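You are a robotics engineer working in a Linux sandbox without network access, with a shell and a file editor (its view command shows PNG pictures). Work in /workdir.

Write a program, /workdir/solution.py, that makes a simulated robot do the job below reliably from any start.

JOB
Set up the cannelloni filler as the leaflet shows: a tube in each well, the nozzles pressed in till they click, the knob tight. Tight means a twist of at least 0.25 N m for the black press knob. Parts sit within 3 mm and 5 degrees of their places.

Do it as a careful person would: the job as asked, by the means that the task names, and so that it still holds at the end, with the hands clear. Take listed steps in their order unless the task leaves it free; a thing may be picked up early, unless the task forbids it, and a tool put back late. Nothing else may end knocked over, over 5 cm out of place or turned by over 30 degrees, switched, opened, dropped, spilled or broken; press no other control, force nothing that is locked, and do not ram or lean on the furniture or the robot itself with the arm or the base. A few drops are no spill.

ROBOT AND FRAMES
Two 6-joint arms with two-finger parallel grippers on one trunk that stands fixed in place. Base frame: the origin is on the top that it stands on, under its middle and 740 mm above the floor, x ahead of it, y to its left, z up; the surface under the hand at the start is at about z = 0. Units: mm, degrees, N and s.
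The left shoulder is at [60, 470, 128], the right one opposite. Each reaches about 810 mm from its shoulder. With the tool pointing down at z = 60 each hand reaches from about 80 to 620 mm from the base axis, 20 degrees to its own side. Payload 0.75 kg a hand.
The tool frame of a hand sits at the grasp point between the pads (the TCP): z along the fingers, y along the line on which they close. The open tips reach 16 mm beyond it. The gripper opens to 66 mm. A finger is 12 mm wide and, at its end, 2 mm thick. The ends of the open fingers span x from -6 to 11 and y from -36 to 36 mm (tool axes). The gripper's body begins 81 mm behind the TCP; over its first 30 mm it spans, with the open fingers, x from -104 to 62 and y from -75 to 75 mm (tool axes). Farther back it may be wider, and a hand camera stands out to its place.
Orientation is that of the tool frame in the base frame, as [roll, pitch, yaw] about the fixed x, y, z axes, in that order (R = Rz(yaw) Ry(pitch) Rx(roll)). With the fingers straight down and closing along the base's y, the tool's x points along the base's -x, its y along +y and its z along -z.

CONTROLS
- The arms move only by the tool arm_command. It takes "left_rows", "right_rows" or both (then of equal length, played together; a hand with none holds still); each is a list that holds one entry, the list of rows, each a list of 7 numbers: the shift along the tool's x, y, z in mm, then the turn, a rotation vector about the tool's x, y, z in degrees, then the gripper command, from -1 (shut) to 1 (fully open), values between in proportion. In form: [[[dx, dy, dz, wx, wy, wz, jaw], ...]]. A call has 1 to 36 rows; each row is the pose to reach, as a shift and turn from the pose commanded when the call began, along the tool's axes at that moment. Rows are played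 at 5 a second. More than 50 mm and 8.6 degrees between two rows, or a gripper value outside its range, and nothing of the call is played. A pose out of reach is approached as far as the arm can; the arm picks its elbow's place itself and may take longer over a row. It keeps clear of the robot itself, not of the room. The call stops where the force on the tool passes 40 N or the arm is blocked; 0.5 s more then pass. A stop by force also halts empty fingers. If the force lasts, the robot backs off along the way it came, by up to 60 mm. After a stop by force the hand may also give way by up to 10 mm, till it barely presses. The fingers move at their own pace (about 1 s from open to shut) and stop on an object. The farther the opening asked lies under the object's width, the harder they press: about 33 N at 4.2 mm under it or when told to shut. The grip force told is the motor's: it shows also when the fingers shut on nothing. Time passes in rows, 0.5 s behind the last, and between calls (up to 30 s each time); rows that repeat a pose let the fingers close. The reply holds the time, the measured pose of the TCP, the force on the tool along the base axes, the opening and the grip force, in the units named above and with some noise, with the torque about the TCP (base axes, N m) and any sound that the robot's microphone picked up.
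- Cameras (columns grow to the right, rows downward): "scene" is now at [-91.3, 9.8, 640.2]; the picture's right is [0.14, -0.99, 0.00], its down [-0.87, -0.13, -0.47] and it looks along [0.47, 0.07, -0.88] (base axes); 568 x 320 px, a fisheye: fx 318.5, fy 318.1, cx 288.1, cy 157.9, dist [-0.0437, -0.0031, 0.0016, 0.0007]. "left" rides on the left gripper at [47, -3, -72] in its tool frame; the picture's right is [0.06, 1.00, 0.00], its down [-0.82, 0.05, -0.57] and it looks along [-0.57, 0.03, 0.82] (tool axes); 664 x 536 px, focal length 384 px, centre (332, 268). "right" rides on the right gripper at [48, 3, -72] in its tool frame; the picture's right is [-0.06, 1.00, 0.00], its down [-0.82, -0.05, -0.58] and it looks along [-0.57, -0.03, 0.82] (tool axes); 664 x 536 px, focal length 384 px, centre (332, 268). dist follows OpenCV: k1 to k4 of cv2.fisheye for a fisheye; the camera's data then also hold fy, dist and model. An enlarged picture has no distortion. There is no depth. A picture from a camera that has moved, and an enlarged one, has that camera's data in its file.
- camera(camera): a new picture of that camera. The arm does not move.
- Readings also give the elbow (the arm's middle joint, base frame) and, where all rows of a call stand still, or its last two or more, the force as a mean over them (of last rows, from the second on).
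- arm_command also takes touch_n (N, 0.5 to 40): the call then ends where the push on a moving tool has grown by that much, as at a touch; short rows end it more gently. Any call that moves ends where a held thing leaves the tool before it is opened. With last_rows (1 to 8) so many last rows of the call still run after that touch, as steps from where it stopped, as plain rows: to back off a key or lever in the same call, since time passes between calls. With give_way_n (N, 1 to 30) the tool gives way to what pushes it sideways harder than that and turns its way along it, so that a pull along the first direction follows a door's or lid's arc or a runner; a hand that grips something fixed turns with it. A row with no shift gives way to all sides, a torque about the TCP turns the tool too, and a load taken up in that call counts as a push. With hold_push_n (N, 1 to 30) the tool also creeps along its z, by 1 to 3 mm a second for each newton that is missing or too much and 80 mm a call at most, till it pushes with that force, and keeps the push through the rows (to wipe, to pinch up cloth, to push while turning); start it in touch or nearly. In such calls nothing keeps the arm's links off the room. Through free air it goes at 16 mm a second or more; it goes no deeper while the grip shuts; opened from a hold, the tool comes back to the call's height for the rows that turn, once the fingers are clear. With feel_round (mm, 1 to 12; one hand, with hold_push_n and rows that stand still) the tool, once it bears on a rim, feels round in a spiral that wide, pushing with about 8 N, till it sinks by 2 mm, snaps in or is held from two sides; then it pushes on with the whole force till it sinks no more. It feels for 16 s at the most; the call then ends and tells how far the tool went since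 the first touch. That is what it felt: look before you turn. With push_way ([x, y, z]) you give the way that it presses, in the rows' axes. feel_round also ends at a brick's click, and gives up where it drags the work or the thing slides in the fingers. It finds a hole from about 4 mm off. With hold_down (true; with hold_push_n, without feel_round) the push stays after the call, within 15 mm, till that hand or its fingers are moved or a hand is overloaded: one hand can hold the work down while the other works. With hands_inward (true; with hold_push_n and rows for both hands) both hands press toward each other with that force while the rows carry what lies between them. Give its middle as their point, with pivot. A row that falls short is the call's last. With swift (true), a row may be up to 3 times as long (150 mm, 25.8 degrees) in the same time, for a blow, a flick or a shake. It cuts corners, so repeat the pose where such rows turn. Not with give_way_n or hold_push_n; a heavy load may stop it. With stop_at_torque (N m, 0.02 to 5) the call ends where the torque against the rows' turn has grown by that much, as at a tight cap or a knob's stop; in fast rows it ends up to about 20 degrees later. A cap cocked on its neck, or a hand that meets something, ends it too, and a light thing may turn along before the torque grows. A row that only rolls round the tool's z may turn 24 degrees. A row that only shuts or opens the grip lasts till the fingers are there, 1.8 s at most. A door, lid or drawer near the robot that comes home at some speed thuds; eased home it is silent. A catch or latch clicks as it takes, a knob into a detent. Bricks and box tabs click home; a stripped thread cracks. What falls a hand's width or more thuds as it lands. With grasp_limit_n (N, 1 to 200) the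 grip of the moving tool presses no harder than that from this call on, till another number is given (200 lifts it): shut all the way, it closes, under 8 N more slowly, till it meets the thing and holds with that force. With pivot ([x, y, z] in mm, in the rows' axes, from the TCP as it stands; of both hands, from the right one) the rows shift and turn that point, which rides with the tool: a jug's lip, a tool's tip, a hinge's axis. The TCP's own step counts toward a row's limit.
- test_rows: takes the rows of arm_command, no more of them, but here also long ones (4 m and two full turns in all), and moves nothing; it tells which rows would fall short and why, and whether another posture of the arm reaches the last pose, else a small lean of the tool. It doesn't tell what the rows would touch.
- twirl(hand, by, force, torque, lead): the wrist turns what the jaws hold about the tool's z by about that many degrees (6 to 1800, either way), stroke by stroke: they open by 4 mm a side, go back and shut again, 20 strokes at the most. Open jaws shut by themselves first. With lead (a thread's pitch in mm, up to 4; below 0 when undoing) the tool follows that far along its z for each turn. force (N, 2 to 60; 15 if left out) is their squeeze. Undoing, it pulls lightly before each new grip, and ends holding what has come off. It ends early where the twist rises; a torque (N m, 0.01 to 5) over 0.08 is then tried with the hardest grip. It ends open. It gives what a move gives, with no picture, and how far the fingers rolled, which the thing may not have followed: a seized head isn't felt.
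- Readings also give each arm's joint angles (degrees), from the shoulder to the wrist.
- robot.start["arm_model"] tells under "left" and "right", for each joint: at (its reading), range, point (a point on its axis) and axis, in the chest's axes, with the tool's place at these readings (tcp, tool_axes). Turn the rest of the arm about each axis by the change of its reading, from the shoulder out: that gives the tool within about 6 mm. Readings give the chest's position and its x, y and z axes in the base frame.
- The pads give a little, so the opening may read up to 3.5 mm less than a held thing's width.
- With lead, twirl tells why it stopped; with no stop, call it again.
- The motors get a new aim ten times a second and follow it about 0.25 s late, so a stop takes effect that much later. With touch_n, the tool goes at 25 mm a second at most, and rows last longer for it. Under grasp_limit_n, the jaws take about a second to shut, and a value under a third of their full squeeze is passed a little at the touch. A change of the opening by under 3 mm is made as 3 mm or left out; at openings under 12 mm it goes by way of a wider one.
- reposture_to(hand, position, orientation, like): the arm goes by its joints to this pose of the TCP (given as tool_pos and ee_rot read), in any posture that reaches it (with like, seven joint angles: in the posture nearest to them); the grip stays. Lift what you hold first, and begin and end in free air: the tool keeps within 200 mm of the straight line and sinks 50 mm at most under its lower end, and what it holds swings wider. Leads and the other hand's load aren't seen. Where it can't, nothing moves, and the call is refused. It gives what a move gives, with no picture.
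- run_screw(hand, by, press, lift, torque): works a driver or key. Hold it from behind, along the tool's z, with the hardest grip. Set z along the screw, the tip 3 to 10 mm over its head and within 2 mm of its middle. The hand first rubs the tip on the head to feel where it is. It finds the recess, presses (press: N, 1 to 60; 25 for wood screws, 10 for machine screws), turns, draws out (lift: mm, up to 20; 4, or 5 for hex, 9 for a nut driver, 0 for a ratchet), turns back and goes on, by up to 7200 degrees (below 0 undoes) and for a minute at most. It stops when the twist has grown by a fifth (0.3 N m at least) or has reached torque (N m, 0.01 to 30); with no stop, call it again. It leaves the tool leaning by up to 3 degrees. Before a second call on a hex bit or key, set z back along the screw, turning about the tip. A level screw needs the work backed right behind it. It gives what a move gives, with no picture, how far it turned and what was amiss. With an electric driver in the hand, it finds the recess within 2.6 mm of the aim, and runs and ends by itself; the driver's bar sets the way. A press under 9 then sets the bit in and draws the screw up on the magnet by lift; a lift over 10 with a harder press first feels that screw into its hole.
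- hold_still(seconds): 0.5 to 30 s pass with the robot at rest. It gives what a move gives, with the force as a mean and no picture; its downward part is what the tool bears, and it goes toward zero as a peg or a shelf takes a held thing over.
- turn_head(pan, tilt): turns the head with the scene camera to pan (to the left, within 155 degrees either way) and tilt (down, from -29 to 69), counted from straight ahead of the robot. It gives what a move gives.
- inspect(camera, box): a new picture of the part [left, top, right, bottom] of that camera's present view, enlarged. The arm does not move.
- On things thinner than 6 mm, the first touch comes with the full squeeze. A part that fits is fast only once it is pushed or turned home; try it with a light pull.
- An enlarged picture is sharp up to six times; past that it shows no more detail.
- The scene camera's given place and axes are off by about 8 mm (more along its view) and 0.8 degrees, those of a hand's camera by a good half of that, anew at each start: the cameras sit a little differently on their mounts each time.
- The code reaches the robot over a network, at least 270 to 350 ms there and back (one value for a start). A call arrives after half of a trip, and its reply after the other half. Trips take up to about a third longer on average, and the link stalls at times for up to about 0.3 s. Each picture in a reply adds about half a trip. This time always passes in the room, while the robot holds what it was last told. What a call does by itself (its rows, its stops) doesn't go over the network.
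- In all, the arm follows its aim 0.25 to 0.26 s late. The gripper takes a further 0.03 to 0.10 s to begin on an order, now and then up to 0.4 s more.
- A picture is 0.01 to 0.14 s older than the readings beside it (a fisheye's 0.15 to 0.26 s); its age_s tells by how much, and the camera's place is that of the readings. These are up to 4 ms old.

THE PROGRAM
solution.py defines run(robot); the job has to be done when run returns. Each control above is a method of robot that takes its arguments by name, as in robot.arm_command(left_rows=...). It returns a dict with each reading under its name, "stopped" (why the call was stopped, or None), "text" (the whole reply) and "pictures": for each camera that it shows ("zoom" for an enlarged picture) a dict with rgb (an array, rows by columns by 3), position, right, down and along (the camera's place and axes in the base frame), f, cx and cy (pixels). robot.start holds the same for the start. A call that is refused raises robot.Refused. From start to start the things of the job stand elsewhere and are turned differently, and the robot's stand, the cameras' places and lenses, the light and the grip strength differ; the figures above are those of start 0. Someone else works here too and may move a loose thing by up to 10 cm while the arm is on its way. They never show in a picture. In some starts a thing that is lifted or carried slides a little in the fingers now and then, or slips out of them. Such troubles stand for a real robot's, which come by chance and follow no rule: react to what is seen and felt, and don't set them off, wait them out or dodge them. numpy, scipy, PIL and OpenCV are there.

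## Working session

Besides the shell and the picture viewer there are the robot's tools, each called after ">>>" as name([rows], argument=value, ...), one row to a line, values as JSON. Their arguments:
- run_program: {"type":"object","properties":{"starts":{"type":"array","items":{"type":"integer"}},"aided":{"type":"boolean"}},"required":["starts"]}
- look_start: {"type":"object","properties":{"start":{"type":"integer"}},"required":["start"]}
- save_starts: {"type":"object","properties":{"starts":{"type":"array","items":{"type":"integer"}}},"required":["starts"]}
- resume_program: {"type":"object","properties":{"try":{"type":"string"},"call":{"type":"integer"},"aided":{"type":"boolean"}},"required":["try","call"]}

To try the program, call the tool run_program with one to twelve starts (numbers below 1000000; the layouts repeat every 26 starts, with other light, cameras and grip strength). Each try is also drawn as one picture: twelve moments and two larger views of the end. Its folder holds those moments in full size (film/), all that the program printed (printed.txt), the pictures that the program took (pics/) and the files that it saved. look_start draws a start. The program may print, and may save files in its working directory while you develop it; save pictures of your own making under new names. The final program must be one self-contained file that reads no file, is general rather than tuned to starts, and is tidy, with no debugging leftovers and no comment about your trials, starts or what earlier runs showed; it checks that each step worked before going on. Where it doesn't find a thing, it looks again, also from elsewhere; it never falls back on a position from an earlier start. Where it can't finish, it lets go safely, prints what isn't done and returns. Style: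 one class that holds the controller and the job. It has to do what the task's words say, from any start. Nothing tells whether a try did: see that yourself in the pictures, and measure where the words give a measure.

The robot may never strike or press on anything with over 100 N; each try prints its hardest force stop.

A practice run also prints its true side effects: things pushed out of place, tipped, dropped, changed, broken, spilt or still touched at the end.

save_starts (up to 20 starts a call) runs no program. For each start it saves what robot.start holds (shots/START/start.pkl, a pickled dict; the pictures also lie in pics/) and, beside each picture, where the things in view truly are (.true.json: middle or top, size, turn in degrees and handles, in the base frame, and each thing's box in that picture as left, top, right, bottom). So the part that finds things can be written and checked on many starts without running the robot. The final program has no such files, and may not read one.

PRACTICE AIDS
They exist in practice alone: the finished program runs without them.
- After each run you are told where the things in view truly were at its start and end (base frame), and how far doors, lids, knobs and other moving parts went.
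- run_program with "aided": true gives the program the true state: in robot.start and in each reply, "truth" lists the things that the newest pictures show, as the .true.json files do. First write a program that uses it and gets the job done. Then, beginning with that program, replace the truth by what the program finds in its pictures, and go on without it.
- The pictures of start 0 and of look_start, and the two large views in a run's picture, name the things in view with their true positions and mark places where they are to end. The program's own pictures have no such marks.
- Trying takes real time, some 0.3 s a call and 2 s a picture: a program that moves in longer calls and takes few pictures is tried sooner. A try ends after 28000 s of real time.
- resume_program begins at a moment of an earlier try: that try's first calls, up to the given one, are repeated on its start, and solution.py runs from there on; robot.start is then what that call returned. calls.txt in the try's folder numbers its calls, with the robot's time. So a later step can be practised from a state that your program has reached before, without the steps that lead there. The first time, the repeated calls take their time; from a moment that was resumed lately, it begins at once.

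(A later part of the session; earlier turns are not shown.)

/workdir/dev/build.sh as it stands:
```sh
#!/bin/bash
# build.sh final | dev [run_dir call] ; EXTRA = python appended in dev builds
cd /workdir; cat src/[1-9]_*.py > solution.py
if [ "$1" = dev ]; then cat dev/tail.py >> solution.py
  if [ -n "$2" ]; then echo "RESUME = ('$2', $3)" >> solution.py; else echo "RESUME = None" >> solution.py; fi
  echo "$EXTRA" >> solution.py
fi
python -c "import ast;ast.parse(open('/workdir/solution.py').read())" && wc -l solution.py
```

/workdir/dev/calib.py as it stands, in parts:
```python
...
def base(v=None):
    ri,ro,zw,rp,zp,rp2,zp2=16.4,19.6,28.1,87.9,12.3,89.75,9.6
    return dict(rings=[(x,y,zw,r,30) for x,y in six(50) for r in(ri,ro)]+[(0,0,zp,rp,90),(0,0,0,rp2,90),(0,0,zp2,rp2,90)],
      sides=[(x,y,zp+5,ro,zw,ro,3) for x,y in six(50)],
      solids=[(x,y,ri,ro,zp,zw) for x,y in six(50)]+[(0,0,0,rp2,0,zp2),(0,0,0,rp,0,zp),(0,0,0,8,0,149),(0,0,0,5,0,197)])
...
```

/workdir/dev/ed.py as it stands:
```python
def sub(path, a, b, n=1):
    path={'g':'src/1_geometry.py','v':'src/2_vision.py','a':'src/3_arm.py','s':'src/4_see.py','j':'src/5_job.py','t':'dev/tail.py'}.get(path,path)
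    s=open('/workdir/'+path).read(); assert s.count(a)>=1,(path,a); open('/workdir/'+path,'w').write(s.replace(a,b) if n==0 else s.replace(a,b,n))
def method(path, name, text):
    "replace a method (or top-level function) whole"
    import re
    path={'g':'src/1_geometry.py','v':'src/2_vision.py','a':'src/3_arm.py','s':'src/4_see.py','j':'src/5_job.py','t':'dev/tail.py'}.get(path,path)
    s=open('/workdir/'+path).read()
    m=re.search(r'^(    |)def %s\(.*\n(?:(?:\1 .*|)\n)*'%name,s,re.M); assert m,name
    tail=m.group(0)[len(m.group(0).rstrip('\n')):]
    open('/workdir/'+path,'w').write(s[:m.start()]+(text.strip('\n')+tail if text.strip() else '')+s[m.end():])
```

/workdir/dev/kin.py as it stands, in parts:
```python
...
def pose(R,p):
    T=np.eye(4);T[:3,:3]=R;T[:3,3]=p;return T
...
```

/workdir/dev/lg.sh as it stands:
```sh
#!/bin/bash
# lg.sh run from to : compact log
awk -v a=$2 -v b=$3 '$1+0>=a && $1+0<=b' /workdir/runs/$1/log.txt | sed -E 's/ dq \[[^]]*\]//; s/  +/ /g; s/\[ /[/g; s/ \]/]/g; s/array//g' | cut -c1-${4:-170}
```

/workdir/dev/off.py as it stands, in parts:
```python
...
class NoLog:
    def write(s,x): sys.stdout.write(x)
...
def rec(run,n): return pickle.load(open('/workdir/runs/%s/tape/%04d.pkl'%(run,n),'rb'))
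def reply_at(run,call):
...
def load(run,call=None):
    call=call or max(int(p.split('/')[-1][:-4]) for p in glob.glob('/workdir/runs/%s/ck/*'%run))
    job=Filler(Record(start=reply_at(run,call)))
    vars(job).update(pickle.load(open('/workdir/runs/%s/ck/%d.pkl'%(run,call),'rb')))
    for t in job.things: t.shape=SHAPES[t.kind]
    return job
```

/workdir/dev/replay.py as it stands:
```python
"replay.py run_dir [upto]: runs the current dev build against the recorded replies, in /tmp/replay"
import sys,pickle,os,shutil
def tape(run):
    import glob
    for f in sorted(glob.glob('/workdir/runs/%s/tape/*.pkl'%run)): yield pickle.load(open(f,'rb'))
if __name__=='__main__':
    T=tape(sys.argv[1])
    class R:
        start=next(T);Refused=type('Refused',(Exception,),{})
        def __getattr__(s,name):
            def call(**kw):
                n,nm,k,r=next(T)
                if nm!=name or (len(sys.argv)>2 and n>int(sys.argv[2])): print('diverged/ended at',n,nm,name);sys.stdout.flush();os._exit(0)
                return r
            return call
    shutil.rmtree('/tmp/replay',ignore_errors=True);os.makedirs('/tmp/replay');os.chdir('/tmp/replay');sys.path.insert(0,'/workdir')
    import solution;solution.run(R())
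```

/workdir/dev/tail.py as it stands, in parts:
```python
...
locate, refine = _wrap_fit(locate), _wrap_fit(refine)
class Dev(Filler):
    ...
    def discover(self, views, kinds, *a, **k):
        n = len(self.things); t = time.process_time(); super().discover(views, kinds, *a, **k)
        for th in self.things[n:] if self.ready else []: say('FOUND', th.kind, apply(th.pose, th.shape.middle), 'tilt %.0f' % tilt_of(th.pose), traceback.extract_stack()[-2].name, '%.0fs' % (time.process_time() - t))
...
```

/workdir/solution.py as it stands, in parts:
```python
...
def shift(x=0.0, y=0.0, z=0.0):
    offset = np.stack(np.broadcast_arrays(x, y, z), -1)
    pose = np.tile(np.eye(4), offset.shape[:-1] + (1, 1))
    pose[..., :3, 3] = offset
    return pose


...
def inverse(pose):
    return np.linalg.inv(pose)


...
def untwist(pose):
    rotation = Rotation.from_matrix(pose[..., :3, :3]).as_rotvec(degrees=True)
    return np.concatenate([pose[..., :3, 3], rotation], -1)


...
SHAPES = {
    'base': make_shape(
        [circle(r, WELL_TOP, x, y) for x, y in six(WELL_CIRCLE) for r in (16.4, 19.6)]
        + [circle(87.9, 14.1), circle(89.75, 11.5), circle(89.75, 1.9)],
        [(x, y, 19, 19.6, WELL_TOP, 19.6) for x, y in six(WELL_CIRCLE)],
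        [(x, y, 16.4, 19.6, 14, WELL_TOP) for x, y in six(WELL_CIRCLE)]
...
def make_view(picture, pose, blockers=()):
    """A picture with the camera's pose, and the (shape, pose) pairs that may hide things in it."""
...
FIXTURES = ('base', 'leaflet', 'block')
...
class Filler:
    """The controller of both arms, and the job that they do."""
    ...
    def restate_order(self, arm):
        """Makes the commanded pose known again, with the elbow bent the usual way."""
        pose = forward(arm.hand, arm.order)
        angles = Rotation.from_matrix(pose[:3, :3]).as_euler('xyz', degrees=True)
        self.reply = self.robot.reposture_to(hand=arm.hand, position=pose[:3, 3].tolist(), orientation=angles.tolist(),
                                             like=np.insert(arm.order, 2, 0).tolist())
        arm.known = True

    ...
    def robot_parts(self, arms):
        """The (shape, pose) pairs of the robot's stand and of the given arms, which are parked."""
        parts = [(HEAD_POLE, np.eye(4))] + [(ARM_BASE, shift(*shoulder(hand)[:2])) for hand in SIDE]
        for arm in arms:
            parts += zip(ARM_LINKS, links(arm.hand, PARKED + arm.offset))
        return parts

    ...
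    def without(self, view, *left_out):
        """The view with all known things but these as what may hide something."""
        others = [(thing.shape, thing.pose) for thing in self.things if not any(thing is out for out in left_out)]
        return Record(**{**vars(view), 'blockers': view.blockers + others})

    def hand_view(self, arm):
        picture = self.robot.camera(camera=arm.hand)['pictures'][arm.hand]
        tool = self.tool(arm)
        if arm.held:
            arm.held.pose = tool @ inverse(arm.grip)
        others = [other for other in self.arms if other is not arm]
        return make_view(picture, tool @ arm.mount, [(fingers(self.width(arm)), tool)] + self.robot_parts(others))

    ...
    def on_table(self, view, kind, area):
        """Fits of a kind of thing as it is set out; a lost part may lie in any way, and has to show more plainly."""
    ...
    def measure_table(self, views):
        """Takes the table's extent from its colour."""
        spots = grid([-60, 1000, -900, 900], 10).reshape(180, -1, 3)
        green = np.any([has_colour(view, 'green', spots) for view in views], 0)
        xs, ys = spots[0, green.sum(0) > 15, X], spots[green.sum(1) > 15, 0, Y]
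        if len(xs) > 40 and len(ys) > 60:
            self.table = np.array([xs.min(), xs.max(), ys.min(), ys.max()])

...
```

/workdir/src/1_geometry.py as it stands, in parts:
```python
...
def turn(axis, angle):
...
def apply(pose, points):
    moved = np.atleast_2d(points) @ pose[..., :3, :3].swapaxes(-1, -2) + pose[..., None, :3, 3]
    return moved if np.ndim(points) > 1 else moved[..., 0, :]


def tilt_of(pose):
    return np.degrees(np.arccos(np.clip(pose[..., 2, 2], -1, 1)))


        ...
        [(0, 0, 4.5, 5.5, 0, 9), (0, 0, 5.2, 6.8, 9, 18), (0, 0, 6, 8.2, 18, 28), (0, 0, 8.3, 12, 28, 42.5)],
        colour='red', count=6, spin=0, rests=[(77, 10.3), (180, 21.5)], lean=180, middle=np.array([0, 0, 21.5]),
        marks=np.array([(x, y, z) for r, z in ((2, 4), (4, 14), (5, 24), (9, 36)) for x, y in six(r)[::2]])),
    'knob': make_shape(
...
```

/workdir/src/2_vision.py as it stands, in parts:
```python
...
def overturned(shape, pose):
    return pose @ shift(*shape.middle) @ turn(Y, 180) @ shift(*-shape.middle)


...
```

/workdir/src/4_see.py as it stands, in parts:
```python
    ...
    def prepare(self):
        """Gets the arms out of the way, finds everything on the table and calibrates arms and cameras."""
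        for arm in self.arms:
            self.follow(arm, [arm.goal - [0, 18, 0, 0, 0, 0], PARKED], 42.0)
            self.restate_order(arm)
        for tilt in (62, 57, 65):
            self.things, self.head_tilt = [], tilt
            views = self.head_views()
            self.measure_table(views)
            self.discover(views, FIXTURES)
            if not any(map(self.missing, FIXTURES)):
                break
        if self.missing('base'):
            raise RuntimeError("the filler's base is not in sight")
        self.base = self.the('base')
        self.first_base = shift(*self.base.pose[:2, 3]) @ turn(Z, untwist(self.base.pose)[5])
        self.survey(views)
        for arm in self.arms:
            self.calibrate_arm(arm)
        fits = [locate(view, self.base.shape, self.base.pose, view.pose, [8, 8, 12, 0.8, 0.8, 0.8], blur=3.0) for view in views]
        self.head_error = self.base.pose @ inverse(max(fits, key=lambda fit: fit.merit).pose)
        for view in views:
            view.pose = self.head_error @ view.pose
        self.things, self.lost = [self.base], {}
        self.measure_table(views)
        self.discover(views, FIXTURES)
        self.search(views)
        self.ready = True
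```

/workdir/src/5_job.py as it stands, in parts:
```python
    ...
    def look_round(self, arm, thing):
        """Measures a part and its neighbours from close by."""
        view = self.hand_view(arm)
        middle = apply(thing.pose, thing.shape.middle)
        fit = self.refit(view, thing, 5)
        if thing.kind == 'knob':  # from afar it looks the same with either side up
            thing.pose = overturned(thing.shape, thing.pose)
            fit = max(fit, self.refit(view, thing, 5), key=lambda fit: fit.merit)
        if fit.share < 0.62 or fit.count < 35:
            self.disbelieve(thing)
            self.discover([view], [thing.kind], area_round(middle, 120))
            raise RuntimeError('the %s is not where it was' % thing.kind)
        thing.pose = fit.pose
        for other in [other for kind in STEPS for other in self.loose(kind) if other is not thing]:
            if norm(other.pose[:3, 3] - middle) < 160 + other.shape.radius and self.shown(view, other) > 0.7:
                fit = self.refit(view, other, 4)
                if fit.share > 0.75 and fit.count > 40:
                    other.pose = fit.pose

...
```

```bash
cd /workdir && bash dev/lg.sh 031_start87 128 156 200 | cut -c1-150; grep -E "^ ?(139|14[0-9]|15[0-2]) " runs/031_start87/log.txt | grep -o "dq \[[^]]*\]"; cat dev/off.py; bash dev/lg.sh 031_start84 28 60 260 | grep -E "SURVEY|calib|ADV"
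```

```text
128 lower/nudge l 6 pad [274.1 11. 100.4] err [0.3 0.5 0.8] F [-2.7 3.8 0.5] w 26.6 5.7
129 lower/nudge l 5 pad [274.6 8.9 91.7] err [0.1 -0.5 1.6] F [-2.4 2.7 1.7] w 26.6 5.3
130 fit measure_grip tube share 0.96 n 49 [0. 0. -0.1 0. 0.1 0.]
131 let_go/set_jaws l 3 pad [275. 8.6 91.8] err [0.5 -0.8 1.8] F [-1.6 2.3 1.6] w 36.9 0.1
132 let_go/glide l 7 pad [275.8 31.4 128.2] err [-0.9 0.6 -1.4] F [0.9 -1.2 -3.2] w 36.9 0.0
133 fit check tube share 1.00 n 100 [-0.8 -1.2 -0.2 0.3 0.2 -0.]
133 ADVANCE tube cpu 54 wall 421
133 PLAN tube 0.1s ('left', ([66.8, 315.2, 0.1]), 'tilt 30', 'cost 10.0', 'slot', ([-50., 0., 14.]))
134 travel/cross l 25 pad [82.6 296.3 115.9] err [1.2 -1.6 0.9] F [0.9 -0.8 1.8] w 43.7 0.1
135 fit refit tube share 0.98 n 120 [4.7 -0.4 0.8 0.1 -0.6 -0.2]
136 pick/glide l 4 pad [78.9 304.7 98.3] err [-0.4 0. -1.1] F [1.1 -1.1 2.9] w 43.7 0.0
137 pick/glide l 6 pad [71. 314.4 77.2] err [-0.2 -0.3 0.4] F [2. -0.9 2.8] w 43.7 0.1
138 pick/set_jaws l 3 pad [69.9 315.3 75.8] err [-1. 0.9 -1.4] F [1. -1.3 2.6] w 26.6 6.4
139 lift/glide l 6 pad [70.3 316.2 101.2] err [-0.7 1.8 -1.] F [-0.7 -0.1 -4.5] w 26.6 5.7
140 fit measure_grip tube share 0.99 n 74 [-0.7 -0.2 2.3 -0. 0.1 -0.]
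141 travel/cross l 34 pad [233.3 -63.7 121.7] err [1.5 -0.2 0.3] F [-2.6 12.8 -1.5] w 26.6 5.7
142 fit measure_grip tube share 0.91 n 67 [0. -0. -0. -0.1 0.1 -0.1]
142 fit measure_anchor base share 0.83 n 200 [-0. -0.2 -0.3 -0.3 -0. -0.]
143 put/glide l 9 pad [230.3 -63.8 111.4] err [-1.1 -0.5 -0.6] F [2.7 -16.9 0.3] w 26.6 5.9
144 settle/nudge l 8 pad [230.3 -62.7 111.] err [-1. 0.8 -0.4] F [0.3 -2.6 -2.7] w 26.6 6.2
145 settle/nudge l 8 pad [231.1 -65.7 112.4] err [-0.2 -2.1 1.4] F [-0.9 5.2 -0.5] w 26.6 6.2
146 settle/nudge l 8 pad [230.9 -62.4 110.5] err [-0.9 0.7 -1.9] F [1.8 -17.2 0.9] w 26.6 6.2
147 settle/nudge l 8 pad [232.3 -62.7 110.3] err [0.6 0.8 -1.7] F [-0.4 7.1 0.1] w 26.6 5.9
148 settle/nudge l 8 pad [232.4 -66. 119.5] err [0.7 -2.5 7.5] F [0.8 -14.4 1.3] w 26.6 6.1
149 settle/nudge l 9 pad [232.3 -61.1 105.2] err [0.5 2.6 -6.8] F [0. 3.2 1.1] w 26.6 6.7
150 settle/nudge l 9 pad [232.1 -63.5 113.4] err [0.3 -0.4 1.3] F [0.4 -0.6 -4.7] w 26.6 6.1
151 lower/nudge l 11 pad [231.1 -65.8 100.6] err [-0.8 -0.9 1.6] F [-0.5 1.6 1.] w 26.6 5.8
152 lower/nudge l 10 pad [231.5 -66.3 94.] err [-0.4 -0.5 4.6] F [-0.4 2.5 2.2] w 26.6 6.2
153 fit measure_grip tube share 0.96 n 72 [-0.2 0. 0.3 0.4 0.4 0.2]
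154 let_go/set_jaws l 3 pad [232.1 -66.8 90.7] err [0.2 -1. 1.2] F [-2.2 13.5 -1.7] w 36.5 0.1
155 let_go/glide l 15 pad [210.1 -71.4 129.2] err [-0.3 0.6 1.2] F [0.1 -1.6 1.3] w 36.5 0.1
156 fit check tube share 0.97 n 103 [5.8 1.1 1.3 0.3 0.1 0.]
156 SETBACK Setback: the tube is not in its place.
156 RECOVER Setback: the tube is not in its place.
dq [ 0.43  0.04  0.26 -0.28  0.01  0.33]
dq [-0.14 -0.23  0.39 -0.   -0.46  0.35]
dq [ 0.18  0.22 -0.22 -0.18  0.15 -0.17]
dq [ 0.09 -0.23  0.52  0.03 -0.11  0.02]
dq [-0.08  0.17 -0.75  0.4  -0.01  0.17]
dq [ 0.11  0.23 -0.02 -0.1   0.27 -0.38]
dq [-0.06  0.03  0.29 -0.01 -0.08  0.13]
dq [-0.05 -0.07 -1.37  0.01  0.34 -0.25]
dq [-0.09 -0.21  1.74  0.08 -0.76  0.47]
dq [ 0.    0.39 -0.94 -0.14  0.61 -0.23]
dq [ 0.06 -0.29  0.19  0.11 -0.31  0.2 ]
dq [ 0.03 -0.62  0.24  0.08 -0.21  0.36]
"offline job from a checkpoint"
import sys,pickle,glob; sys.path[:0]=['/workdir/dev','/workdir']
from replay import tape
from solution import *
import solution
class NoLog:
    def write(s,x): sys.stdout.write(x)
    def flush(s): pass
DEV.log=NoLog()
def rec(run,n): return pickle.load(open('/workdir/runs/%s/tape/%04d.pkl'%(run,n),'rb'))
def reply_at(run,call):
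    for n in range(call,0,-1):
        try: r=rec(run,n)[3]
        except FileNotFoundError: break
        if 'left_tool_pos' in r: return r
    r={}
    for h in SIDE:
        p=forward(h,PARKED); r[h+'_tool_pos']=p[:3,3]; r[h+'_ee_rot']=Rotation.from_matrix(p[:3,:3]).as_euler('xyz',degrees=True); r[h+'_grip_width']=66.
    return r
def load(run,call=None):
    call=call or max(int(p.split('/')[-1][:-4]) for p in glob.glob('/workdir/runs/%s/ck/*'%run))
    job=Filler(Record(start=reply_at(run,call)))
    vars(job).update(pickle.load(open('/workdir/runs/%s/ck/%d.pkl'%(run,call),'rb')))
    for t in job.things: t.shape=SHAPES[t.kind]
    return job
 28 SURVEY bas[343 -85 21] lea[575 -77 0] blo[283 -294 18] dis[509 305 16] pis[472 -282 20] bar[346 -545 27] tub[400 68 45] tub[123 -117 45] tub[314 128 45] tub[255 248 45] tub[258 317 45] tub[520 7 45] sle[440 143 48] noz[271 57 10] noz[487 -98 10] noz[92 -25
 30 fit calibrate_arm base share 0.96 n 584 [3.3 -16.4 5.1 -2.7 0.3 3.7]
 30 fit calibrate_arm fingers share 0.99 n 107 [0.1 0.3 1.4 -0. -0.2 0.3]
 30 calib [328.2 -98.1] [-0.5 -0.3 -0.2 3.6 -1.6 1.9] [0. 0. 0.] [0.1 -0.3 -1.4 0.1 0.2 -0.3]
 33 fit calibrate_arm base share 0.96 n 514 [-0.5 4.3 -0.9 1.5 1. 0.7]
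 33 fit calibrate_arm fingers share 1.00 n 108 [0.3 0.1 0. 0.1 -0.2 0.]
 33 calib [323.8 -96.8] [-0.7 -0.3 -0.4 4.3 -0.8 -0.5] [0. 0. 0.1] [0.1 -0.3 -1.4 0.1 0.2 -0.3]
 35 fit calibrate_arm base share 0.95 n 591 [3.1 1.7 0.8 0.4 -0.4 0.2]
 35 fit calibrate_arm fingers share 0.97 n 105 [0.3 0. -0. 0. -0.2 0.]
 35 calib [324.3 -98.2] [-0.7 0. -0.7 4.3 -0.8 -0.3] [0. 0. 0.5] [-0. -0.4 -1.5 0. 0.1 -0.3]
 37 fit calibrate_arm base share 0.95 n 624 [-0.6 1.1 1.7 -0.1 0.1 0.1]
 37 calib [323.8 -96.4] [-0.7 -0.3 -0.3 4.2 -0.7 -0.2] [0. 0. 0.4] [0. -0.4 -1.5 0.1 0.1 -0.3]
 40 fit calibrate_arm base share 0.94 n 555 [-1.2 -1.3 -1. -0.2 0.1 0.2]
 40 calib [323.9 -96.8] [-0.7 -0.3 -0.3 4.2 -0.7 -0.2] [0. 0. 0.5] [0.1 -0.4 -1.4 0.1 0.1 -0.3]
 42 fit calibrate_arm base share 0.96 n 536 [0.3 0.2 -0.1 -0.2 -0.1 -0.1]
 42 calib [324. -96.8] [-0.7 -0.2 -0.4 4.2 -0.7 -0.2] [0. 0. 0.4] [0.1 -0.4 -1.4 0.1 0.1 -0.3]
 45 fit calibrate_arm base share 0.96 n 587 [11.3 4.9 5.9 -1. -0.9 1.1]
 45 fit calibrate_arm fingers share 1.00 n 108 [2.4 4.6 0.5 -0.1 0.2 0.1]
 45 calib [326.2 -95.5] [-1.1 -0.2 0.1 0.4 1.3 -2.6] [0. -0.2 -0.] [-2.5 -4.4 -0.6 0.1 -0.1 -0.1]
 47 fit calibrate_arm base share 0.91 n 538 [1.5 -0.5 -0.5 -0.1 0. 0.2]
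 47 fit calibrate_arm fingers share 0.99 n 107 [-0.3 0.3 -0.1 0.1 0.2 -0.]
 47 calib [327.1 -94.7] [-1. 0. -0.1 0.5 1.1 -2.7] [0. -0.4 0.3] [-2.4 -4.4 -0.6 0.2 -0.2 -0.1]
 49 fit calibrate_arm base share 0.92 n 524 [-2.1 0.4 0.6 0.2 0.3 0.1]
 49 fit calibrate_arm fingers share 1.00 n 108 [-0.2 0.2 -0.2 0. 0. -0.]
 49 calib [326. -94.7] [-0.9 -0.1 0.1 0.5 1. -2.5] [0. -0.8 0.4] [-2.3 -4.5 -0.6 0.1 -0.2 -0.1]
 51 fit calibrate_arm base share 0.86 n 570 [-1.1 0.3 1.9 0.3 0.2 0.2]
 51 calib [326.2 -94.1] [-0.8 -0. 0. 0.5 1. -2.4] [0. -1.2 0.7] [-2.2 -4.6 -0.7 0.1 -0.2 -0.1]
 54 fit calibrate_arm base share 0.95 n 550 [0.4 2.4 0.7 0.4 -0.2 -0.1]
 54 calib [325.8 -94.] [-0.7 0. -0. 0.4 1. -2.2] [0. -1.5 0.6] [-2.3 -4.6 -0.8 0.1 -0.1 -0.]
 56 fit calibrate_arm base share 0.91 n 515 [-1.1 -0.6 -0.4 -0.1 0.2 0.]
 56 calib [325.5 -93.9] [-0.7 0. -0. 0.4 1. -2.1] [0. -1.5 0.5] [-2.3 -4.6 -0.8 0.1 -0.1 -0.]
 56 SURVEY bas[326 -94 20] lea[544 -79 2] blo[264 -294 18] dis[495 275 15] pis[442 -282 20] bar[317 -530 28] tub[115 -119 45] tub[381 52 45] tub[248 226 45] tub[252 292 45] tub[302 111 45] tub[492 -9 45] sle[420 122 48] noz[261 45 10] noz[463 -109 10] noz[190 
 56 ADVANCE tube cpu 77 wall 346
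```

```bash
cd /workdir && cat > dev/basemargin.py <<'E'
import sys,glob; sys.path[:0]=['/workdir/dev']
from off import *
import solution
solution.overlay=lambda *a:None
from multiprocessing import Pool
def views_of(job,run,first=None):
    out=[]
    for n in range(first or 1,40):
        _,name,kw,r=rec(run,n)
        if name=='inspect':
            p=r['pictures']['zoom']; pose=shift(*p['position']); pose[:3,:3]=np.c_[p['right'],p['down'],p['along']]
            out.append(make_view(p,pose,job.robot_parts(job.arms)))
            if len(out)==3: return out
def one(run):
    job=Filler(Record(start=reply_at(run,4)))
    views=views_of(job,run); job.measure_table(views)
    qs={k:max([f.quality for v in views for f in Filler.on_table(job,job.without(v),k,job.table)]+[0]) for k in FIXTURES}
    ck=sorted(int(p.split('/')[-1][:-4]) for p in glob.glob('/workdir/runs/%s/ck/*'%run))
    he=load(run,ck[-1]).head_error
    e=untwist(inverse(views[1].pose)@he@views[1].pose)
    return '%s %s %s'%(run,' '.join('%s %.2f'%(k[:3],q) for k,q in qs.items()),e)
if __name__=='__main__':
    runs=[p.split('/')[-1] for pat in sys.argv[1:] for p in sorted(glob.glob('/workdir/runs/'+pat))]
    with Pool(8) as P:
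        for l in P.imap(one,runs): sys.stdout.write(l+'\n')
E
nproc; python dev/basemargin.py '031*' '026*' '025*' '024*' '023*' 2>&1 | tail -60
```

```text
2
031_start78 bas 0.75 lea 0.92 blo 0.67 [ 4.   8.9 10.  -0.3  0.5  0.2]
031_start79 bas 0.63 lea 0.90 blo 0.83 [ -4.    4.2 -19.7  -0.1   1.6   0.8]
031_start80 bas 0.58 lea 0.97 blo 0.84 [  6.7 -14.  -12.8   0.4   0.1   0.5]
031_start81 bas 0.72 lea 0.97 blo 0.86 [ 3.9  1.9 -5.7 -0.9 -0.1  0.2]
031_start82 bas 0.69 lea 0.93 blo 0.87 [  2.    3.9 -15.7  -0.6   0.2  -0.5]
031_start83 bas 0.72 lea 0.97 blo 0.87 [-1.4  1.5 -4.4 -0.4  0.2  0.7]
031_start84 bas 0.51 lea 0.89 blo 0.43 [ 2.5  1.8 25.6 -0.7  0.6  1.1]
031_start85 bas 0.73 lea 0.96 blo 0.80 [-2.6  4.9 -1.2  0.5 -1.7 -1. ]
031_start86 bas 0.67 lea 0.97 blo 0.86 [10.  -1.7  3.2 -0.1 -0.7 -1.1]
031_start87 bas 0.71 lea 0.97 blo 0.86 [  7.7  -4.7 -10.8  -0.2  -0.9  -0.1]
031_start88 bas 0.68 lea 0.93 blo 0.82 [ -2.2  -2.3 -13.1  -0.8   0.5   0.6]
031_start90 bas 0.69 lea 0.96 blo 0.83 [13.8 -5.3 -0.9 -0.2  0.6  0. ]
026_start52 bas 0.64 lea 0.98 blo 0.79 [  6.   -1.3 -13.   -0.5  -0.8  -0.4]
026_start53 bas 0.71 lea 0.90 blo 0.83 [  0.1 -10.4   3.6   0.2   0.1  -0.4]
026_start54 bas 0.55 lea 0.96 blo 0.69 [  3.5  -9.4 -24.5   0.1  -0.6  -0.7]
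026_start55 bas 0.64 lea 0.97 blo 0.65 [-2.9 -0.5 16.4  0.1  0.2  0.3]
026_start56 bas 0.64 lea 0.94 blo 0.90 [ 10.6  -0.  -10.   -0.1  -0.1  -0.2]
026_start57 bas 0.71 lea 0.98 blo 0.87 [-2.8 -1.8 -0.3 -0.5  0.2  0.2]
026_start58 bas 0.56 lea 0.92 blo 0.89 [ -3.8   2.  -23.5   0.5  -0.1   1. ]
026_start59 bas 0.68 lea 0.98 blo 0.84 [-2.6 -5.7  2.6  0.8  0.2 -0.6]
026_start60 bas 0.70 lea 0.93 blo 0.77 [ 3.9  5.3  5.4 -0.6 -0.4 -1.3]
026_start62 bas 0.65 lea 0.94 blo 0.84 [ 1.3 -5.  -5.   0.2  0.7 -0.7]
026_start63 bas 0.65 lea 0.97 blo 0.87 [  9.   -6.5 -11.3   0.4   0.2   0.8]
026_start64 bas 0.75 lea 0.97 blo 0.88 [ 1.1 -6.4 -4.  -0.1 -0.4  0.1]
025_start27 bas 0.65 lea 0.91 blo 0.86 [  2.9   2.3 -18.3   0.   -0.3   0.6]
025_start28 bas 0.69 lea 0.97 blo 0.85 [ -1.  -13.7   0.1  -0.4  -0.2  -0.3]
025_start32 bas 0.70 lea 0.93 blo 0.85 [-7.9 -4.  -7.3  0.   0.1  0.9]
025_start33 bas 0.65 lea 0.96 blo 0.79 [ 1.6  3.5 12.7 -0.6  0.1 -0.5]
025_start34 bas 0.69 lea 0.97 blo 0.81 [ 3.2 -2.3 -8.7  0.3  0.1 -1.1]
025_start35 bas 0.73 lea 0.97 blo 0.87 [-4.1 -7.2 15.   0.3  0.2  0.5]
multiprocessing.pool.RemoteTraceback: 
"""
Traceback (most recent call last):
  File "/workdir/dev/basemargin.py", line 16, in one
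    views=views_of(job,run); job.measure_table(views)
  File "/workdir/dev/basemargin.py", line 9, in views_of
    _,name,kw,r=rec(run,n)
                ~~~^^^^^^^
  File "/workdir/dev/off.py", line 10, in rec
    def rec(run,n): return pickle.load(open('/workdir/runs/%s/tape/%04d.pkl'%(run,n),'rb'))
                                       ~~~~^^^^^^^^^^^^^^^^^^^^^^^^^^^^^^^^^^^^^^^^^^^^^^^
FileNotFoundError: [Errno 2] No such file or directory: '/workdir/runs/024_start26/tape/0001.pkl'
"""

The above exception was the direct cause of the following exception:

Traceback (most recent call last):
  File "/workdir/dev/basemargin.py", line 25, in <module>
    for l in P.imap(one,runs): sys.stdout.write(l+'\n')
             ~~~~~~^^^^^^^^^^
FileNotFoundError: [Errno 2] No such file or directory: '/workdir/runs/024_start26/tape/0001.pkl'
```

```bash
cd /workdir && python - <<'E'
import sys; sys.path.insert(0,'dev')
from ed import *
sub('g',"rests=[(77, 10.3), (180, 21.5)], lean=180, middle=np.array([0, 0, 21.5]),\n        marks","rests=[(77, 10.3), (180, 21.5), (0, 21.5)], lean=180,\n        middle=np.array([0, 0, 21.5]),\n        marks")
sub('j',"""        if thing.kind == 'knob':  # from afar it looks the same with either side up
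            thing.pose = overturned(thing.shape, thing.pose)
""","""        if thing.kind == 'knob' or thing.kind == 'nozzle' and abs(tilt_of(thing.pose) - 90) > 45:
            thing.pose = overturned(thing.shape, thing.pose)  # from afar it looks the same with either end up
""")
sub('s',"""        for tilt in (62, 57, 65):
            self.things, self.head_tilt = [], tilt
""","""        for tilt, ahead in ((62, 0), (62, 22), (62, -22), (57, 0), (65, 0)):  # the camera's place is least sure along its view
            self.things, self.head_tilt, self.head_error = [], tilt, shift(*apply(turn(Y, tilt), [ahead, 0, 0]))
""")
sub('s',"""        self.head_error = self.base.pose @ inverse(max(fits, key=lambda fit: fit.merit).pose)
        for view in views:
            view.pose = self.head_error @ view.pose
""","""        correction = self.base.pose @ inverse(max(fits, key=lambda fit: fit.merit).pose)
        self.head_error = correction @ self.head_error
        for view in views:
            view.pose = correction @ view.pose
""")
E
bash dev/build.sh dev && cat > dev/basemargin2.py <<'E'
import sys,glob; sys.path[:0]=['/workdir/dev']
from basemargin import *
def two(a):
    run,extra=a
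    job=Filler(Record(start=reply_at(run,4))); out=[]
    ck=sorted(int(p.split('/')[-1][:-4]) for p in glob.glob('/workdir/runs/%s/ck/*'%run)); ref=load(run,ck[-1])
    for ahead in (0,22,-22):
        job.things=[]
        views=views_of(job,run)
        for v in views: v.pose=shift(*apply(turn(Y,62),[ahead-extra,0,0]))@v.pose
        job.measure_table(views); job.discover(views,FIXTURES)
        out.append('%d:%s'%(ahead,''.join(t.kind[:2] for t in job.things)))
        if len(job.things)==3: break
    fits=[locate(v,ref.base.shape,ref.base.pose,v.pose,[8,8,12,.8,.8,.8],blur=3.) for v in views]
    f=max(fits,key=lambda f:f.merit); he=ref.base.pose@inverse(f.pose)@shift(*apply(turn(Y,62),[ahead-extra,0,0]))
    return '%s %d %s share %.2f diff %s'%(run,extra,out,f.share,apply(he,[300,400,0])-apply(ref.head_error,[300,400,0]))
if __name__=='__main__':
    with Pool(2) as P:
        for l in P.imap(two,[('031_start84',0),('031_start84',10),('031_start84',20),('026_start54',-5),('026_start54',-10),('026_start54',-20),('026_start58',-8),('026_start58',-16),('026_start55',8),('026_start55',16)]): sys.stdout.write(l+'\n')
E
python dev/basemargin2.py
```

```text
1958 solution.py
031_start84 0 ['0:bale', '22:balebl'] share 0.84 diff [-2.2 -1.  -1.4]
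031_start84 10 ['0:le', '22:balebl'] share 0.84 diff [-2.2 -1.  -1.4]
031_start84 20 ['0:le', '22:bale', '-22:le'] share 0.85 diff [-2.7 -0.9 -0.8]
026_start54 -5 ['0:balebl'] share 0.78 diff [-0.1 -0.   0. ]
026_start54 -10 ['0:lebl', '22:le', '-22:balebl'] share 0.79 diff [-0.1 -0.   0.2]
026_start54 -20 ['0:le', '22:le', '-22:balebl'] share 0.79 diff [-0.  -0.   0.2]
026_start58 -8 ['0:balebl'] share 0.83 diff [-0.   0.   0.1]
026_start58 -16 ['0:lebl', '22:le', '-22:balebl'] share 0.82 diff [-0.1  0.   0.1]
026_start55 8 ['0:balebl'] share 0.81 diff [-0.   0.   0.2]
026_start55 16 ['0:balebl'] share 0.81 diff [-0.1  0.   0.4]
```

```bash
cd /workdir && cat > dev/t82.py <<'E'
import sys,glob; sys.path[:0]=['/workdir/dev']
from off import *
import solution
solution.overlay=lambda *a:None
run='031_start82'
job=load(run,343); job.things=[t for t in job.things if not (t.kind=='nozzle' and not t.placed)]
for first in (350,384,390):
  for n in range(first,first+3):
    _,name,kw,r=rec(run,n); p=r['pictures']['zoom']; pose=shift(*p['position']); pose[:3,:3]=np.c_[p['right'],p['down'],p['along']]
    v=make_view(p,job.head_error@pose,job.robot_parts(job.arms))
    for f in Filler.on_table(job,job.without(v),'nozzle',job.table):
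        if f.quality>.3: sys.stdout.write('%d %s t%.0f sh %.2f q %.2f\n'%(n,apply(f.pose,SHAPES['nozzle'].middle),tilt_of(f.pose),f.share,f.quality))
E
python dev/t82.py; grep -n "^343\b\|^ *343 " runs/031_start82/calls.txt | cut -c1-150; bash dev/build.sh dev 031_start82 343
```

```text
350 [145.6  59.3  21.5] t0 sh 0.92 q 0.94
351 [145.6  59.4  21.5] t0 sh 0.95 q 0.97
384 [145.6  59.4  21.5] t0 sh 0.91 q 0.93
385 [145.5  59.4  21.5] t0 sh 0.95 q 0.97
390 [145.6  59.4  21.5] t0 sh 0.91 q 0.93
391 [145.6  59.4  21.5] t0 sh 0.94 q 0.97
343:343 819.8 s camera
1958 solution.py
```

>>> resume_program(try="031_start82", call=343, aided=true)

```text
start 82: the program ran to its end; ended at 1370 s after 218 calls; force stops 0; side effects: none; picture: runs/032_start82/film.png
truly, at the start (base frame, mm): cannelloni tube middle [128.0, 173.0, 45.0], turned -30.0 degrees; cannelloni tube middle [397.0, 416.0, 45.0], turned 9.0 degrees; cannelloni tube middle [191.0, 478.0, 45.0], turned 30.0 degrees; cannelloni tube middle [216.0, 388.0, 45.0], turned 91.0 degrees; cannelloni tube middle [447.0, 135.0, 45.0], turned 174.0 degrees; cannelloni tube middle [194.0, 229.0, 45.0], turned -132.0 degrees; black spacer sleeve middle [265.0, 400.0, 48.0], turned -96.0 degrees; white nozzle disc middle [445.0, 245.0, 15.0], turned -90.0 degrees; clear barrel middle [295.0, -464.0, 28.0], turned -41.0 degrees; blue piston middle [431.0, -262.0, 20.0], turned -74.0 degrees; red nozzle middle [177.0, 130.0, 10.0], turned -107.0 degrees; red nozzle middle [135.0, -184.0, 10.0], turned -95.0 degrees; red nozzle middle [386.0, -126.0, 10.0], turned -98.0 degrees; red nozzle middle [157.0, -107.0, 10.0], turned -55.0 degrees; red nozzle middle [459.0, 51.0, 10.0], turned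 149.0 degrees; red nozzle middle [500.0, -57.0, 10.0], turned 98.0 degrees
truly, at the end (base frame, mm): cannelloni tube middle [280.0, 35.0, 59.0], turned -179.0 degrees; cannelloni tube middle [279.0, -15.0, 59.0], turned -147.0 degrees; white nozzle disc middle [322.0, 9.0, 125.0], turned -92.0 degrees; clear barrel middle [321.0, 9.0, 145.0], turned -153.0 degrees; blue piston middle [323.0, 9.0, 160.0], turned 75.0 degrees; black press knob middle [323.0, 8.0, 189.0], turned 68.0 degrees; nozzle block middle [265.0, -190.0, 17.0], turned -90.0 degrees
[561] The filler is set up.
[561] placed 17 cpu 16 wall 889
```

```bash
cd /workdir && bash dev/lg.sh 032_start82 343 420 150 | head -130
```

```text
343 ADVANCE nozzle cpu 1 wall 0
343 PLAN nozzle 0.4s ('left', ([150.1, 60.6, 43.]), 'tilt 126', 'cost 3.9', 'RELAY', ([140. , -21.2, 19.1]))
344 park/cross r 15 pad [377.7 -423.8 286.7] err [0.3 0.4 -0.3] F [1.8 1. -3.3] w 32.5 0.1
345 travel/cross l 24 pad [179. 84.9 46.4] err [5.5 -3.6 -0.8] F [1.2 -0.9 2.2] w 38.5 0.1
346 fit refit nozzle share 0.50 n 55 [0.1 4.2 0.8 0.2 -0.1 0.]
346 fit refit nozzle share 0.93 n 87 [-5.1 -2.1 0.9 0. -0.2 -0.]
346 ADVANCE nozzle cpu 2 wall 8
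346 PLAN nozzle 0.1s ('left', ([145.1, 58.5, 0.9]), 'tilt 33', 'cost 9.4', 'slot', ([-25. , 43.3, -20.]))
347 travel/cross l 33 pad [166.1 73.9 78.] err [5.5 -3.4 0.3] F [0.6 -1.3 1.7] w 38.5 0.1
348 fit refit nozzle share 0.81 n 82 [1.7 1.3 -1.2 -0. 0.1 0.]
348 fit refit nozzle share 0.39 n 48 [-1.8 -0.3 0.2 -0. 0. -0.1]
349 pick/glide l 4 pad [155.3 70.7 60.1] err [-0.5 0. -0.4] F [1.5 0.2 2.3] w 38.5 0.1
350 pick/glide l 6 pad [147.1 60.4 38.6] err [0.4 0.6 -0.1] F [1.2 -0.9 3.2] w 38.5 0.1
351 pick/set_jaws l 3 pad [146.4 59.9 38.7] err [-0.7 -0.5 0.1] F [1.6 -1. 2.4] w 22.4 28.1
352 lift/glide l 6 pad [144.7 61.5 61.7] err [-2.4 1.1 -1.9] F [-0.3 -0.7 -5.6] w 22.4 28.2
353 fit measure_grip nozzle share 0.92 n 96 [0.2 -0. 1. -0.2 0. -0.1]
355 travel/cross l 48 pad [284.5 31.4 170.7] err [4.9 -2. -1.] F [0.6 -1.4 2.2] w 22.4 28.0
356 fit measure_grip nozzle share 0.95 n 99 [-0.1 0. 0.1 0.1 0.2 0.1]
356 fit measure_disc disc share 0.99 n 273 [0.4 0.1 -0.6 -0.1 0.1 0.1]
357 put/glide l 3 pad [280.6 33.1 161.5] err [0.8 -0.7 -0.6] F [3.2 -8.8 0.7] w 22.4 28.0
358 settle/nudge l 3 pad [279.7 33.7 161.9] err [-0.3 -0. 0.4] F [2.6 -7. 0.9] w 22.4 27.8
358 skew -0.1
359 lower/nudge l 6 pad [280.5 32.8 149.5] err [0.2 -0. 0.4] F [-1.3 5.3 -0.5] w 22.4 27.7
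360 lower/glide l 6 pad [280.3 33.6 128.8] err [0.4 -0.2 1.2] F [0.1 -1.6 3.6] w 22.4 28.2
361 press/push l 4 pad [279.9 33.8 128.] err [-0. 0. 0.3] F [1.3 0. 11.4] w 22.4 28.2
362 press/push l 4 pad [279.5 34.1 127.5] err [-0.4 0.3 -0.1] F [-0.9 2.1 17.] w 22.4 28.1
363 TEXT arm_command None heard: snap
363 press/push l 4 pad [279.7 33.9 126.2] err [-0.2 0.1 -1.4] F [0.4 -1.4 22.] w 22.4 28.1
364 press/push l 4 pad [279.9 33.8 124.7] err [-0. -0. -2.9] F [0.6 -2.2 4.9] w 22.3 27.9
365 let_go/set_jaws l 3 pad [280. 33.8 124.8] err [0.1 0. 0.1] F [-0.3 0.4 0.6] w 33.3 0.0
366 let_go/glide l 7 pad [260.1 51.3 162.8] err [-0.6 2. 0.5] F [-0.5 -0.7 -4.2] w 33.3 0.0
367 fit check nozzle share 1.00 n 56 [-0.8 -0.4 -1.8 -0.1 -0. 0.]
367 fit measure_disc disc share 0.96 n 234 [0.6 0.1 -0.7 -0. 0.2 0.6]
367 ADVANCE barrel cpu 4 wall 67
367 PLAN barrel 0.2s ('right', ([295. , -467.5, 0.2]), 'tilt 10', 'cost 12.1', 'slot', ([0., 0., 8.]))
368 park/cross l 35 pad [377.1 412.2 288.2] err [2.1 -2.6 -1.7] F [-0.1 -0.2 -3.7] w 33.3 0.0
369 travel/cross r 10 pad [354.3 -426.8 86.9] err [1.4 2.2 0.5] F [0. -0.4 2.4] w 26.5 0.0
370 fit refit barrel share 0.95 n 70 [-3. 1.2 1.6 -0.3 -0. 0.5]
371 pick/glide r 4 pad [348.1 -427.7 68.8] err [0.5 -2.7 -0.4] F [1.4 -0.3 2.4] w 26.5 0.0
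372 pick/glide r 6 pad [343.4 -421.4 44.4] err [-1.2 0.2 0.8] F [-0.5 -0.4 3.1] w 26.5 0.1
373 settle/nudge r 3 pad [345.7 -420.3 42.5] err [1. 1.3 -1.1] F [-4.2 0.4 0.1] w 26.5 0.0
374 settle/nudge r 3 pad [344.4 -421.4 44.5] err [-0.2 0.2 0.9] F [4.4 0.1 -1.3] w 26.5 0.1
375 pick/set_jaws r 3 pad [344.3 -421.6 44.5] err [-0.1 -0.2 0.] F [4. 0.7 -0.2] w 2.0 27.8
376 lift/glide r 6 pad [341.6 -422.5 68.3] err [-2.8 -1.1 -1.1] F [1. -0.5 -5.5] w 2.0 28.2
377 fit measure_grip barrel share 0.97 n 33 [-0.3 0.3 2.3 -0.3 -0.3 -0.]
379 travel/cross r 41 pad [348.2 -53.6 252.2] err [0.3 2.3 -2.] F [7.3 11.2 4.8] w 2.0 28.4
380 fit measure_grip barrel share 0.97 n 33 [-0.1 0.1 0.7 -0.8 0.4 -0.1]
380 fit measure_disc disc share 0.93 n 300 [-0.6 -1.4 -0.5 0.2 0.1 0.]
381 put/glide r 11 pad [347.4 -59. 175.8] err [-1. -1.6 0.7] F [5.1 8.9 0.6] w 2.0 28.0
382 settle/nudge r 3 pad [348.7 -57.3 175.4] err [-0. 0.2 -0.3] F [-4.3 -7.6 -3.5] w 2.0 28.1
383 lower/nudge r 6 pad [350. -58.4 167.5] err [0.9 -1.8 4.8] F [-4. -6.9 4.5] w 2.0 28.0
384 lower/wiggle r 22 pad [350.7 -57.2 167.9] err [1.5 -0.6 5.3] F [-5.5 -9.6 0.9] w 2.0 28.0
385 put/glide r 12 pad [349. -59. 254.2] err [0.7 -1.6 0.1] F [-4.3 -8.6 -6.8] w 2.0 28.5
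386 fit measure_grip barrel share 0.85 n 28 [-0.2 -0. 3.1 -0.1 -0.3 0.1]
386 fit measure_disc disc share 0.94 n 325 [-0.8 -0.8 -0.9 0.1 0.1 -0.1]
387 put/glide r 11 pad [346.7 -55.8 177.] err [-0.8 1.3 -0.9] F [6.3 9.7 1.] w 2.0 28.2
388 settle/nudge r 3 pad [348.1 -57.4 176.7] err [0.4 -0.4 -0.3] F [4.2 5.4 -1.] w 2.0 27.8
389 lower/nudge r 5 pad [348.5 -56.8 169.1] err [0.2 -0.4 3.7] F [0.1 0.1 3.7] w 2.0 27.8
390 lower/wiggle r 22 pad [348.9 -55.7 169.1] err [0.6 0.7 3.7] F [-4.4 -8. -0.8] w 2.0 28.5
391 lower/nudge r 3 pad [349. -55.7 169.1] err [0.7 0.7 3.7] F [-4.3 -8.3 -1.1] w 2.0 27.5
392 fit measure_grip barrel share 1.00 n 21 [-0.8 0.1 1.6 0. 0.1 -0.1]
393 fit measure_disc disc share 0.92 n 97 [-0.5 -0.6 -0.8 0.2 -0.1 0.1]
393 skew 0.5
394 let_go/set_jaws r 3 pad [348.8 -55.6 169.] err [0.5 0.9 3.6] F [-4. -5. -2.1] w 12.9 0.1
395 let_go/glide r 7 pad [342.6 -60.4 211.] err [0.6 -1.1 1.1] F [0.7 1.8 -3.] w 12.9 0.1
396 travel/cross r 6 pad [298.7 -17. 272.3] err [1.2 0.1 -0.4] F [2.5 1.3 -1.2] w 65.9 0.0
397 fit measure_disc disc share 0.96 n 292 [0.1 -0.9 -0.5 0.1 -0. 0.]
397 skew 0.6
397 fit check barrel share 0.88 n 145 [-1. -0.7 0.9 -1.2 -0.1 -0.]
397 ADVANCE piston cpu 6 wall 205
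397 PLAN piston 0.2s ('right', ([430.1, -264.3, 0.2]), 'tilt 25', 'cost 9.2', 'slot', ([0., 0., 140.]))
398 travel/cross r 17 pad [417.3 -248.8 71.8] err [-0.5 0.8 -0.2] F [0.5 1.7 3.] w 48.0 0.1
399 fit refit piston share 0.99 n 134 [-2.3 -0.3 -1.9 0. 0.6 -0.2]
400 pick/glide r 4 pad [421.6 -256.2 54.] err [0.6 -0.1 1.] F [-0.2 1.3 2.1] w 48.0 0.1
401 pick/glide r 6 pad [427.6 -266.3 28.2] err [-0.2 -1.7 -1.1] F [-2.4 -3.1 1.4] w 48.0 0.0
402 settle/nudge r 3 pad [429.6 -263.9 29.5] err [1.8 0.7 0.2] F [1. 0.8 -3.8] w 48.0 0.0
403 settle/nudge r 3 pad [428.4 -263.6 29.6] err [0.6 1. 0.1] F [5.4 4.4 -1.7] w 48.0 0.0
404 settle/nudge r 3 pad [427.3 -264.6 30.3] err [-0.5 0. 0.7] F [5.9 4.6 -2.5] w 48.0 0.0
405 pick/set_jaws r 3 pad [426.9 -265.2 30.2] err [-0.4 -0.6 -0.2] F [4.7 3.6 -0.2] w 27.6 28.1
406 lift/glide r 6 pad [425. -266. 52.6] err [-2.3 -1.5 -2.8] F [1. 0.7 -5.6] w 27.4 28.0
407 fit measure_grip piston share 0.88 n 80 [0.1 -0. 0.3 0. 0. 0.]
409 travel/cross r 42 pad [323.7 9.5 241.7] err [0.1 1.5 -3.4] F [7.6 11.2 3.6] w 27.4 28.1
410 fit measure_grip piston share 0.91 n 83 [0. 0.2 0.1 0.2 -0. 0.1]
410 fit measure_anchor base share 0.00 n 0 [0. 0. 0. 0. 0. 0.]
411 put/glide r 4 pad [323.5 7.7 235.8] err [0.2 -0.2 -0.4] F [7.5 10.8 3.] w 27.4 28.0
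412 lower/nudge r 6 pad [324. 8. 224.7] err [0.2 -0.6 1.5] F [0.8 0.9 2.1] w 27.4 28.4
413 lower/glide r 8 pad [322.1 8.5 202.4] err [-1.2 0.6 5.4] F [6.1 8.3 4.8] w 27.4 27.9
414 lower/glide r 7 pad [325.2 6.4 174.3] err [1.8 -1.5 3.6] F [-0.4 -0.3 1.1] w 27.4 27.8
415 fit measure_grip piston share 0.99 n 74 [-0. -0.1 -0. 0.7 1.9 0.3]
416 let_go/set_jaws r 3 pad [325.8 6.8 174.3] err [2.4 -1.1 3.6] F [0.8 1.1 2.8] w 38.5 0.0
417 let_go/glide r 7 pad [326. -12.4 213.2] err [-0.5 -1.5 1.8] F [1. 3.1 -2.6] w 38.5 0.1
418 fit check piston share 1.00 n 118 [-1.6 -0.4 -0.6 -0.3 -0.4 0.]
418 ADVANCE knob cpu 7 wall 257
418 PLAN knob 0.1s ('right', ([539.9, -418.1, -0.]), 'tilt 18', 'cost 7.0', 'slot', ([0., 0., 47.]))
419 travel/cross r 17 pad [535.5 -431.1 54.8] err [-0.4 0.3 0.1] F [-0.1 0.5 2.2] w 55.4 0.2
420 fit refit knob share 0.87 n 97 [-3.1 -2.2 -4.7 0.3 -0.2 2.3]
420 fit refit knob share 0.70 n 95 [-3.2 -2.2 -0.1 0.3 0.3 2.3]
420 ADVANCE knob cpu 8 wall 261
420 PLAN knob 0.2s ('right', ([536.8, -420.4, 18.9]), 'tilt 126', 'cost 4.4', 'RELAY', ([140. , -9.4, 22.4]))
```

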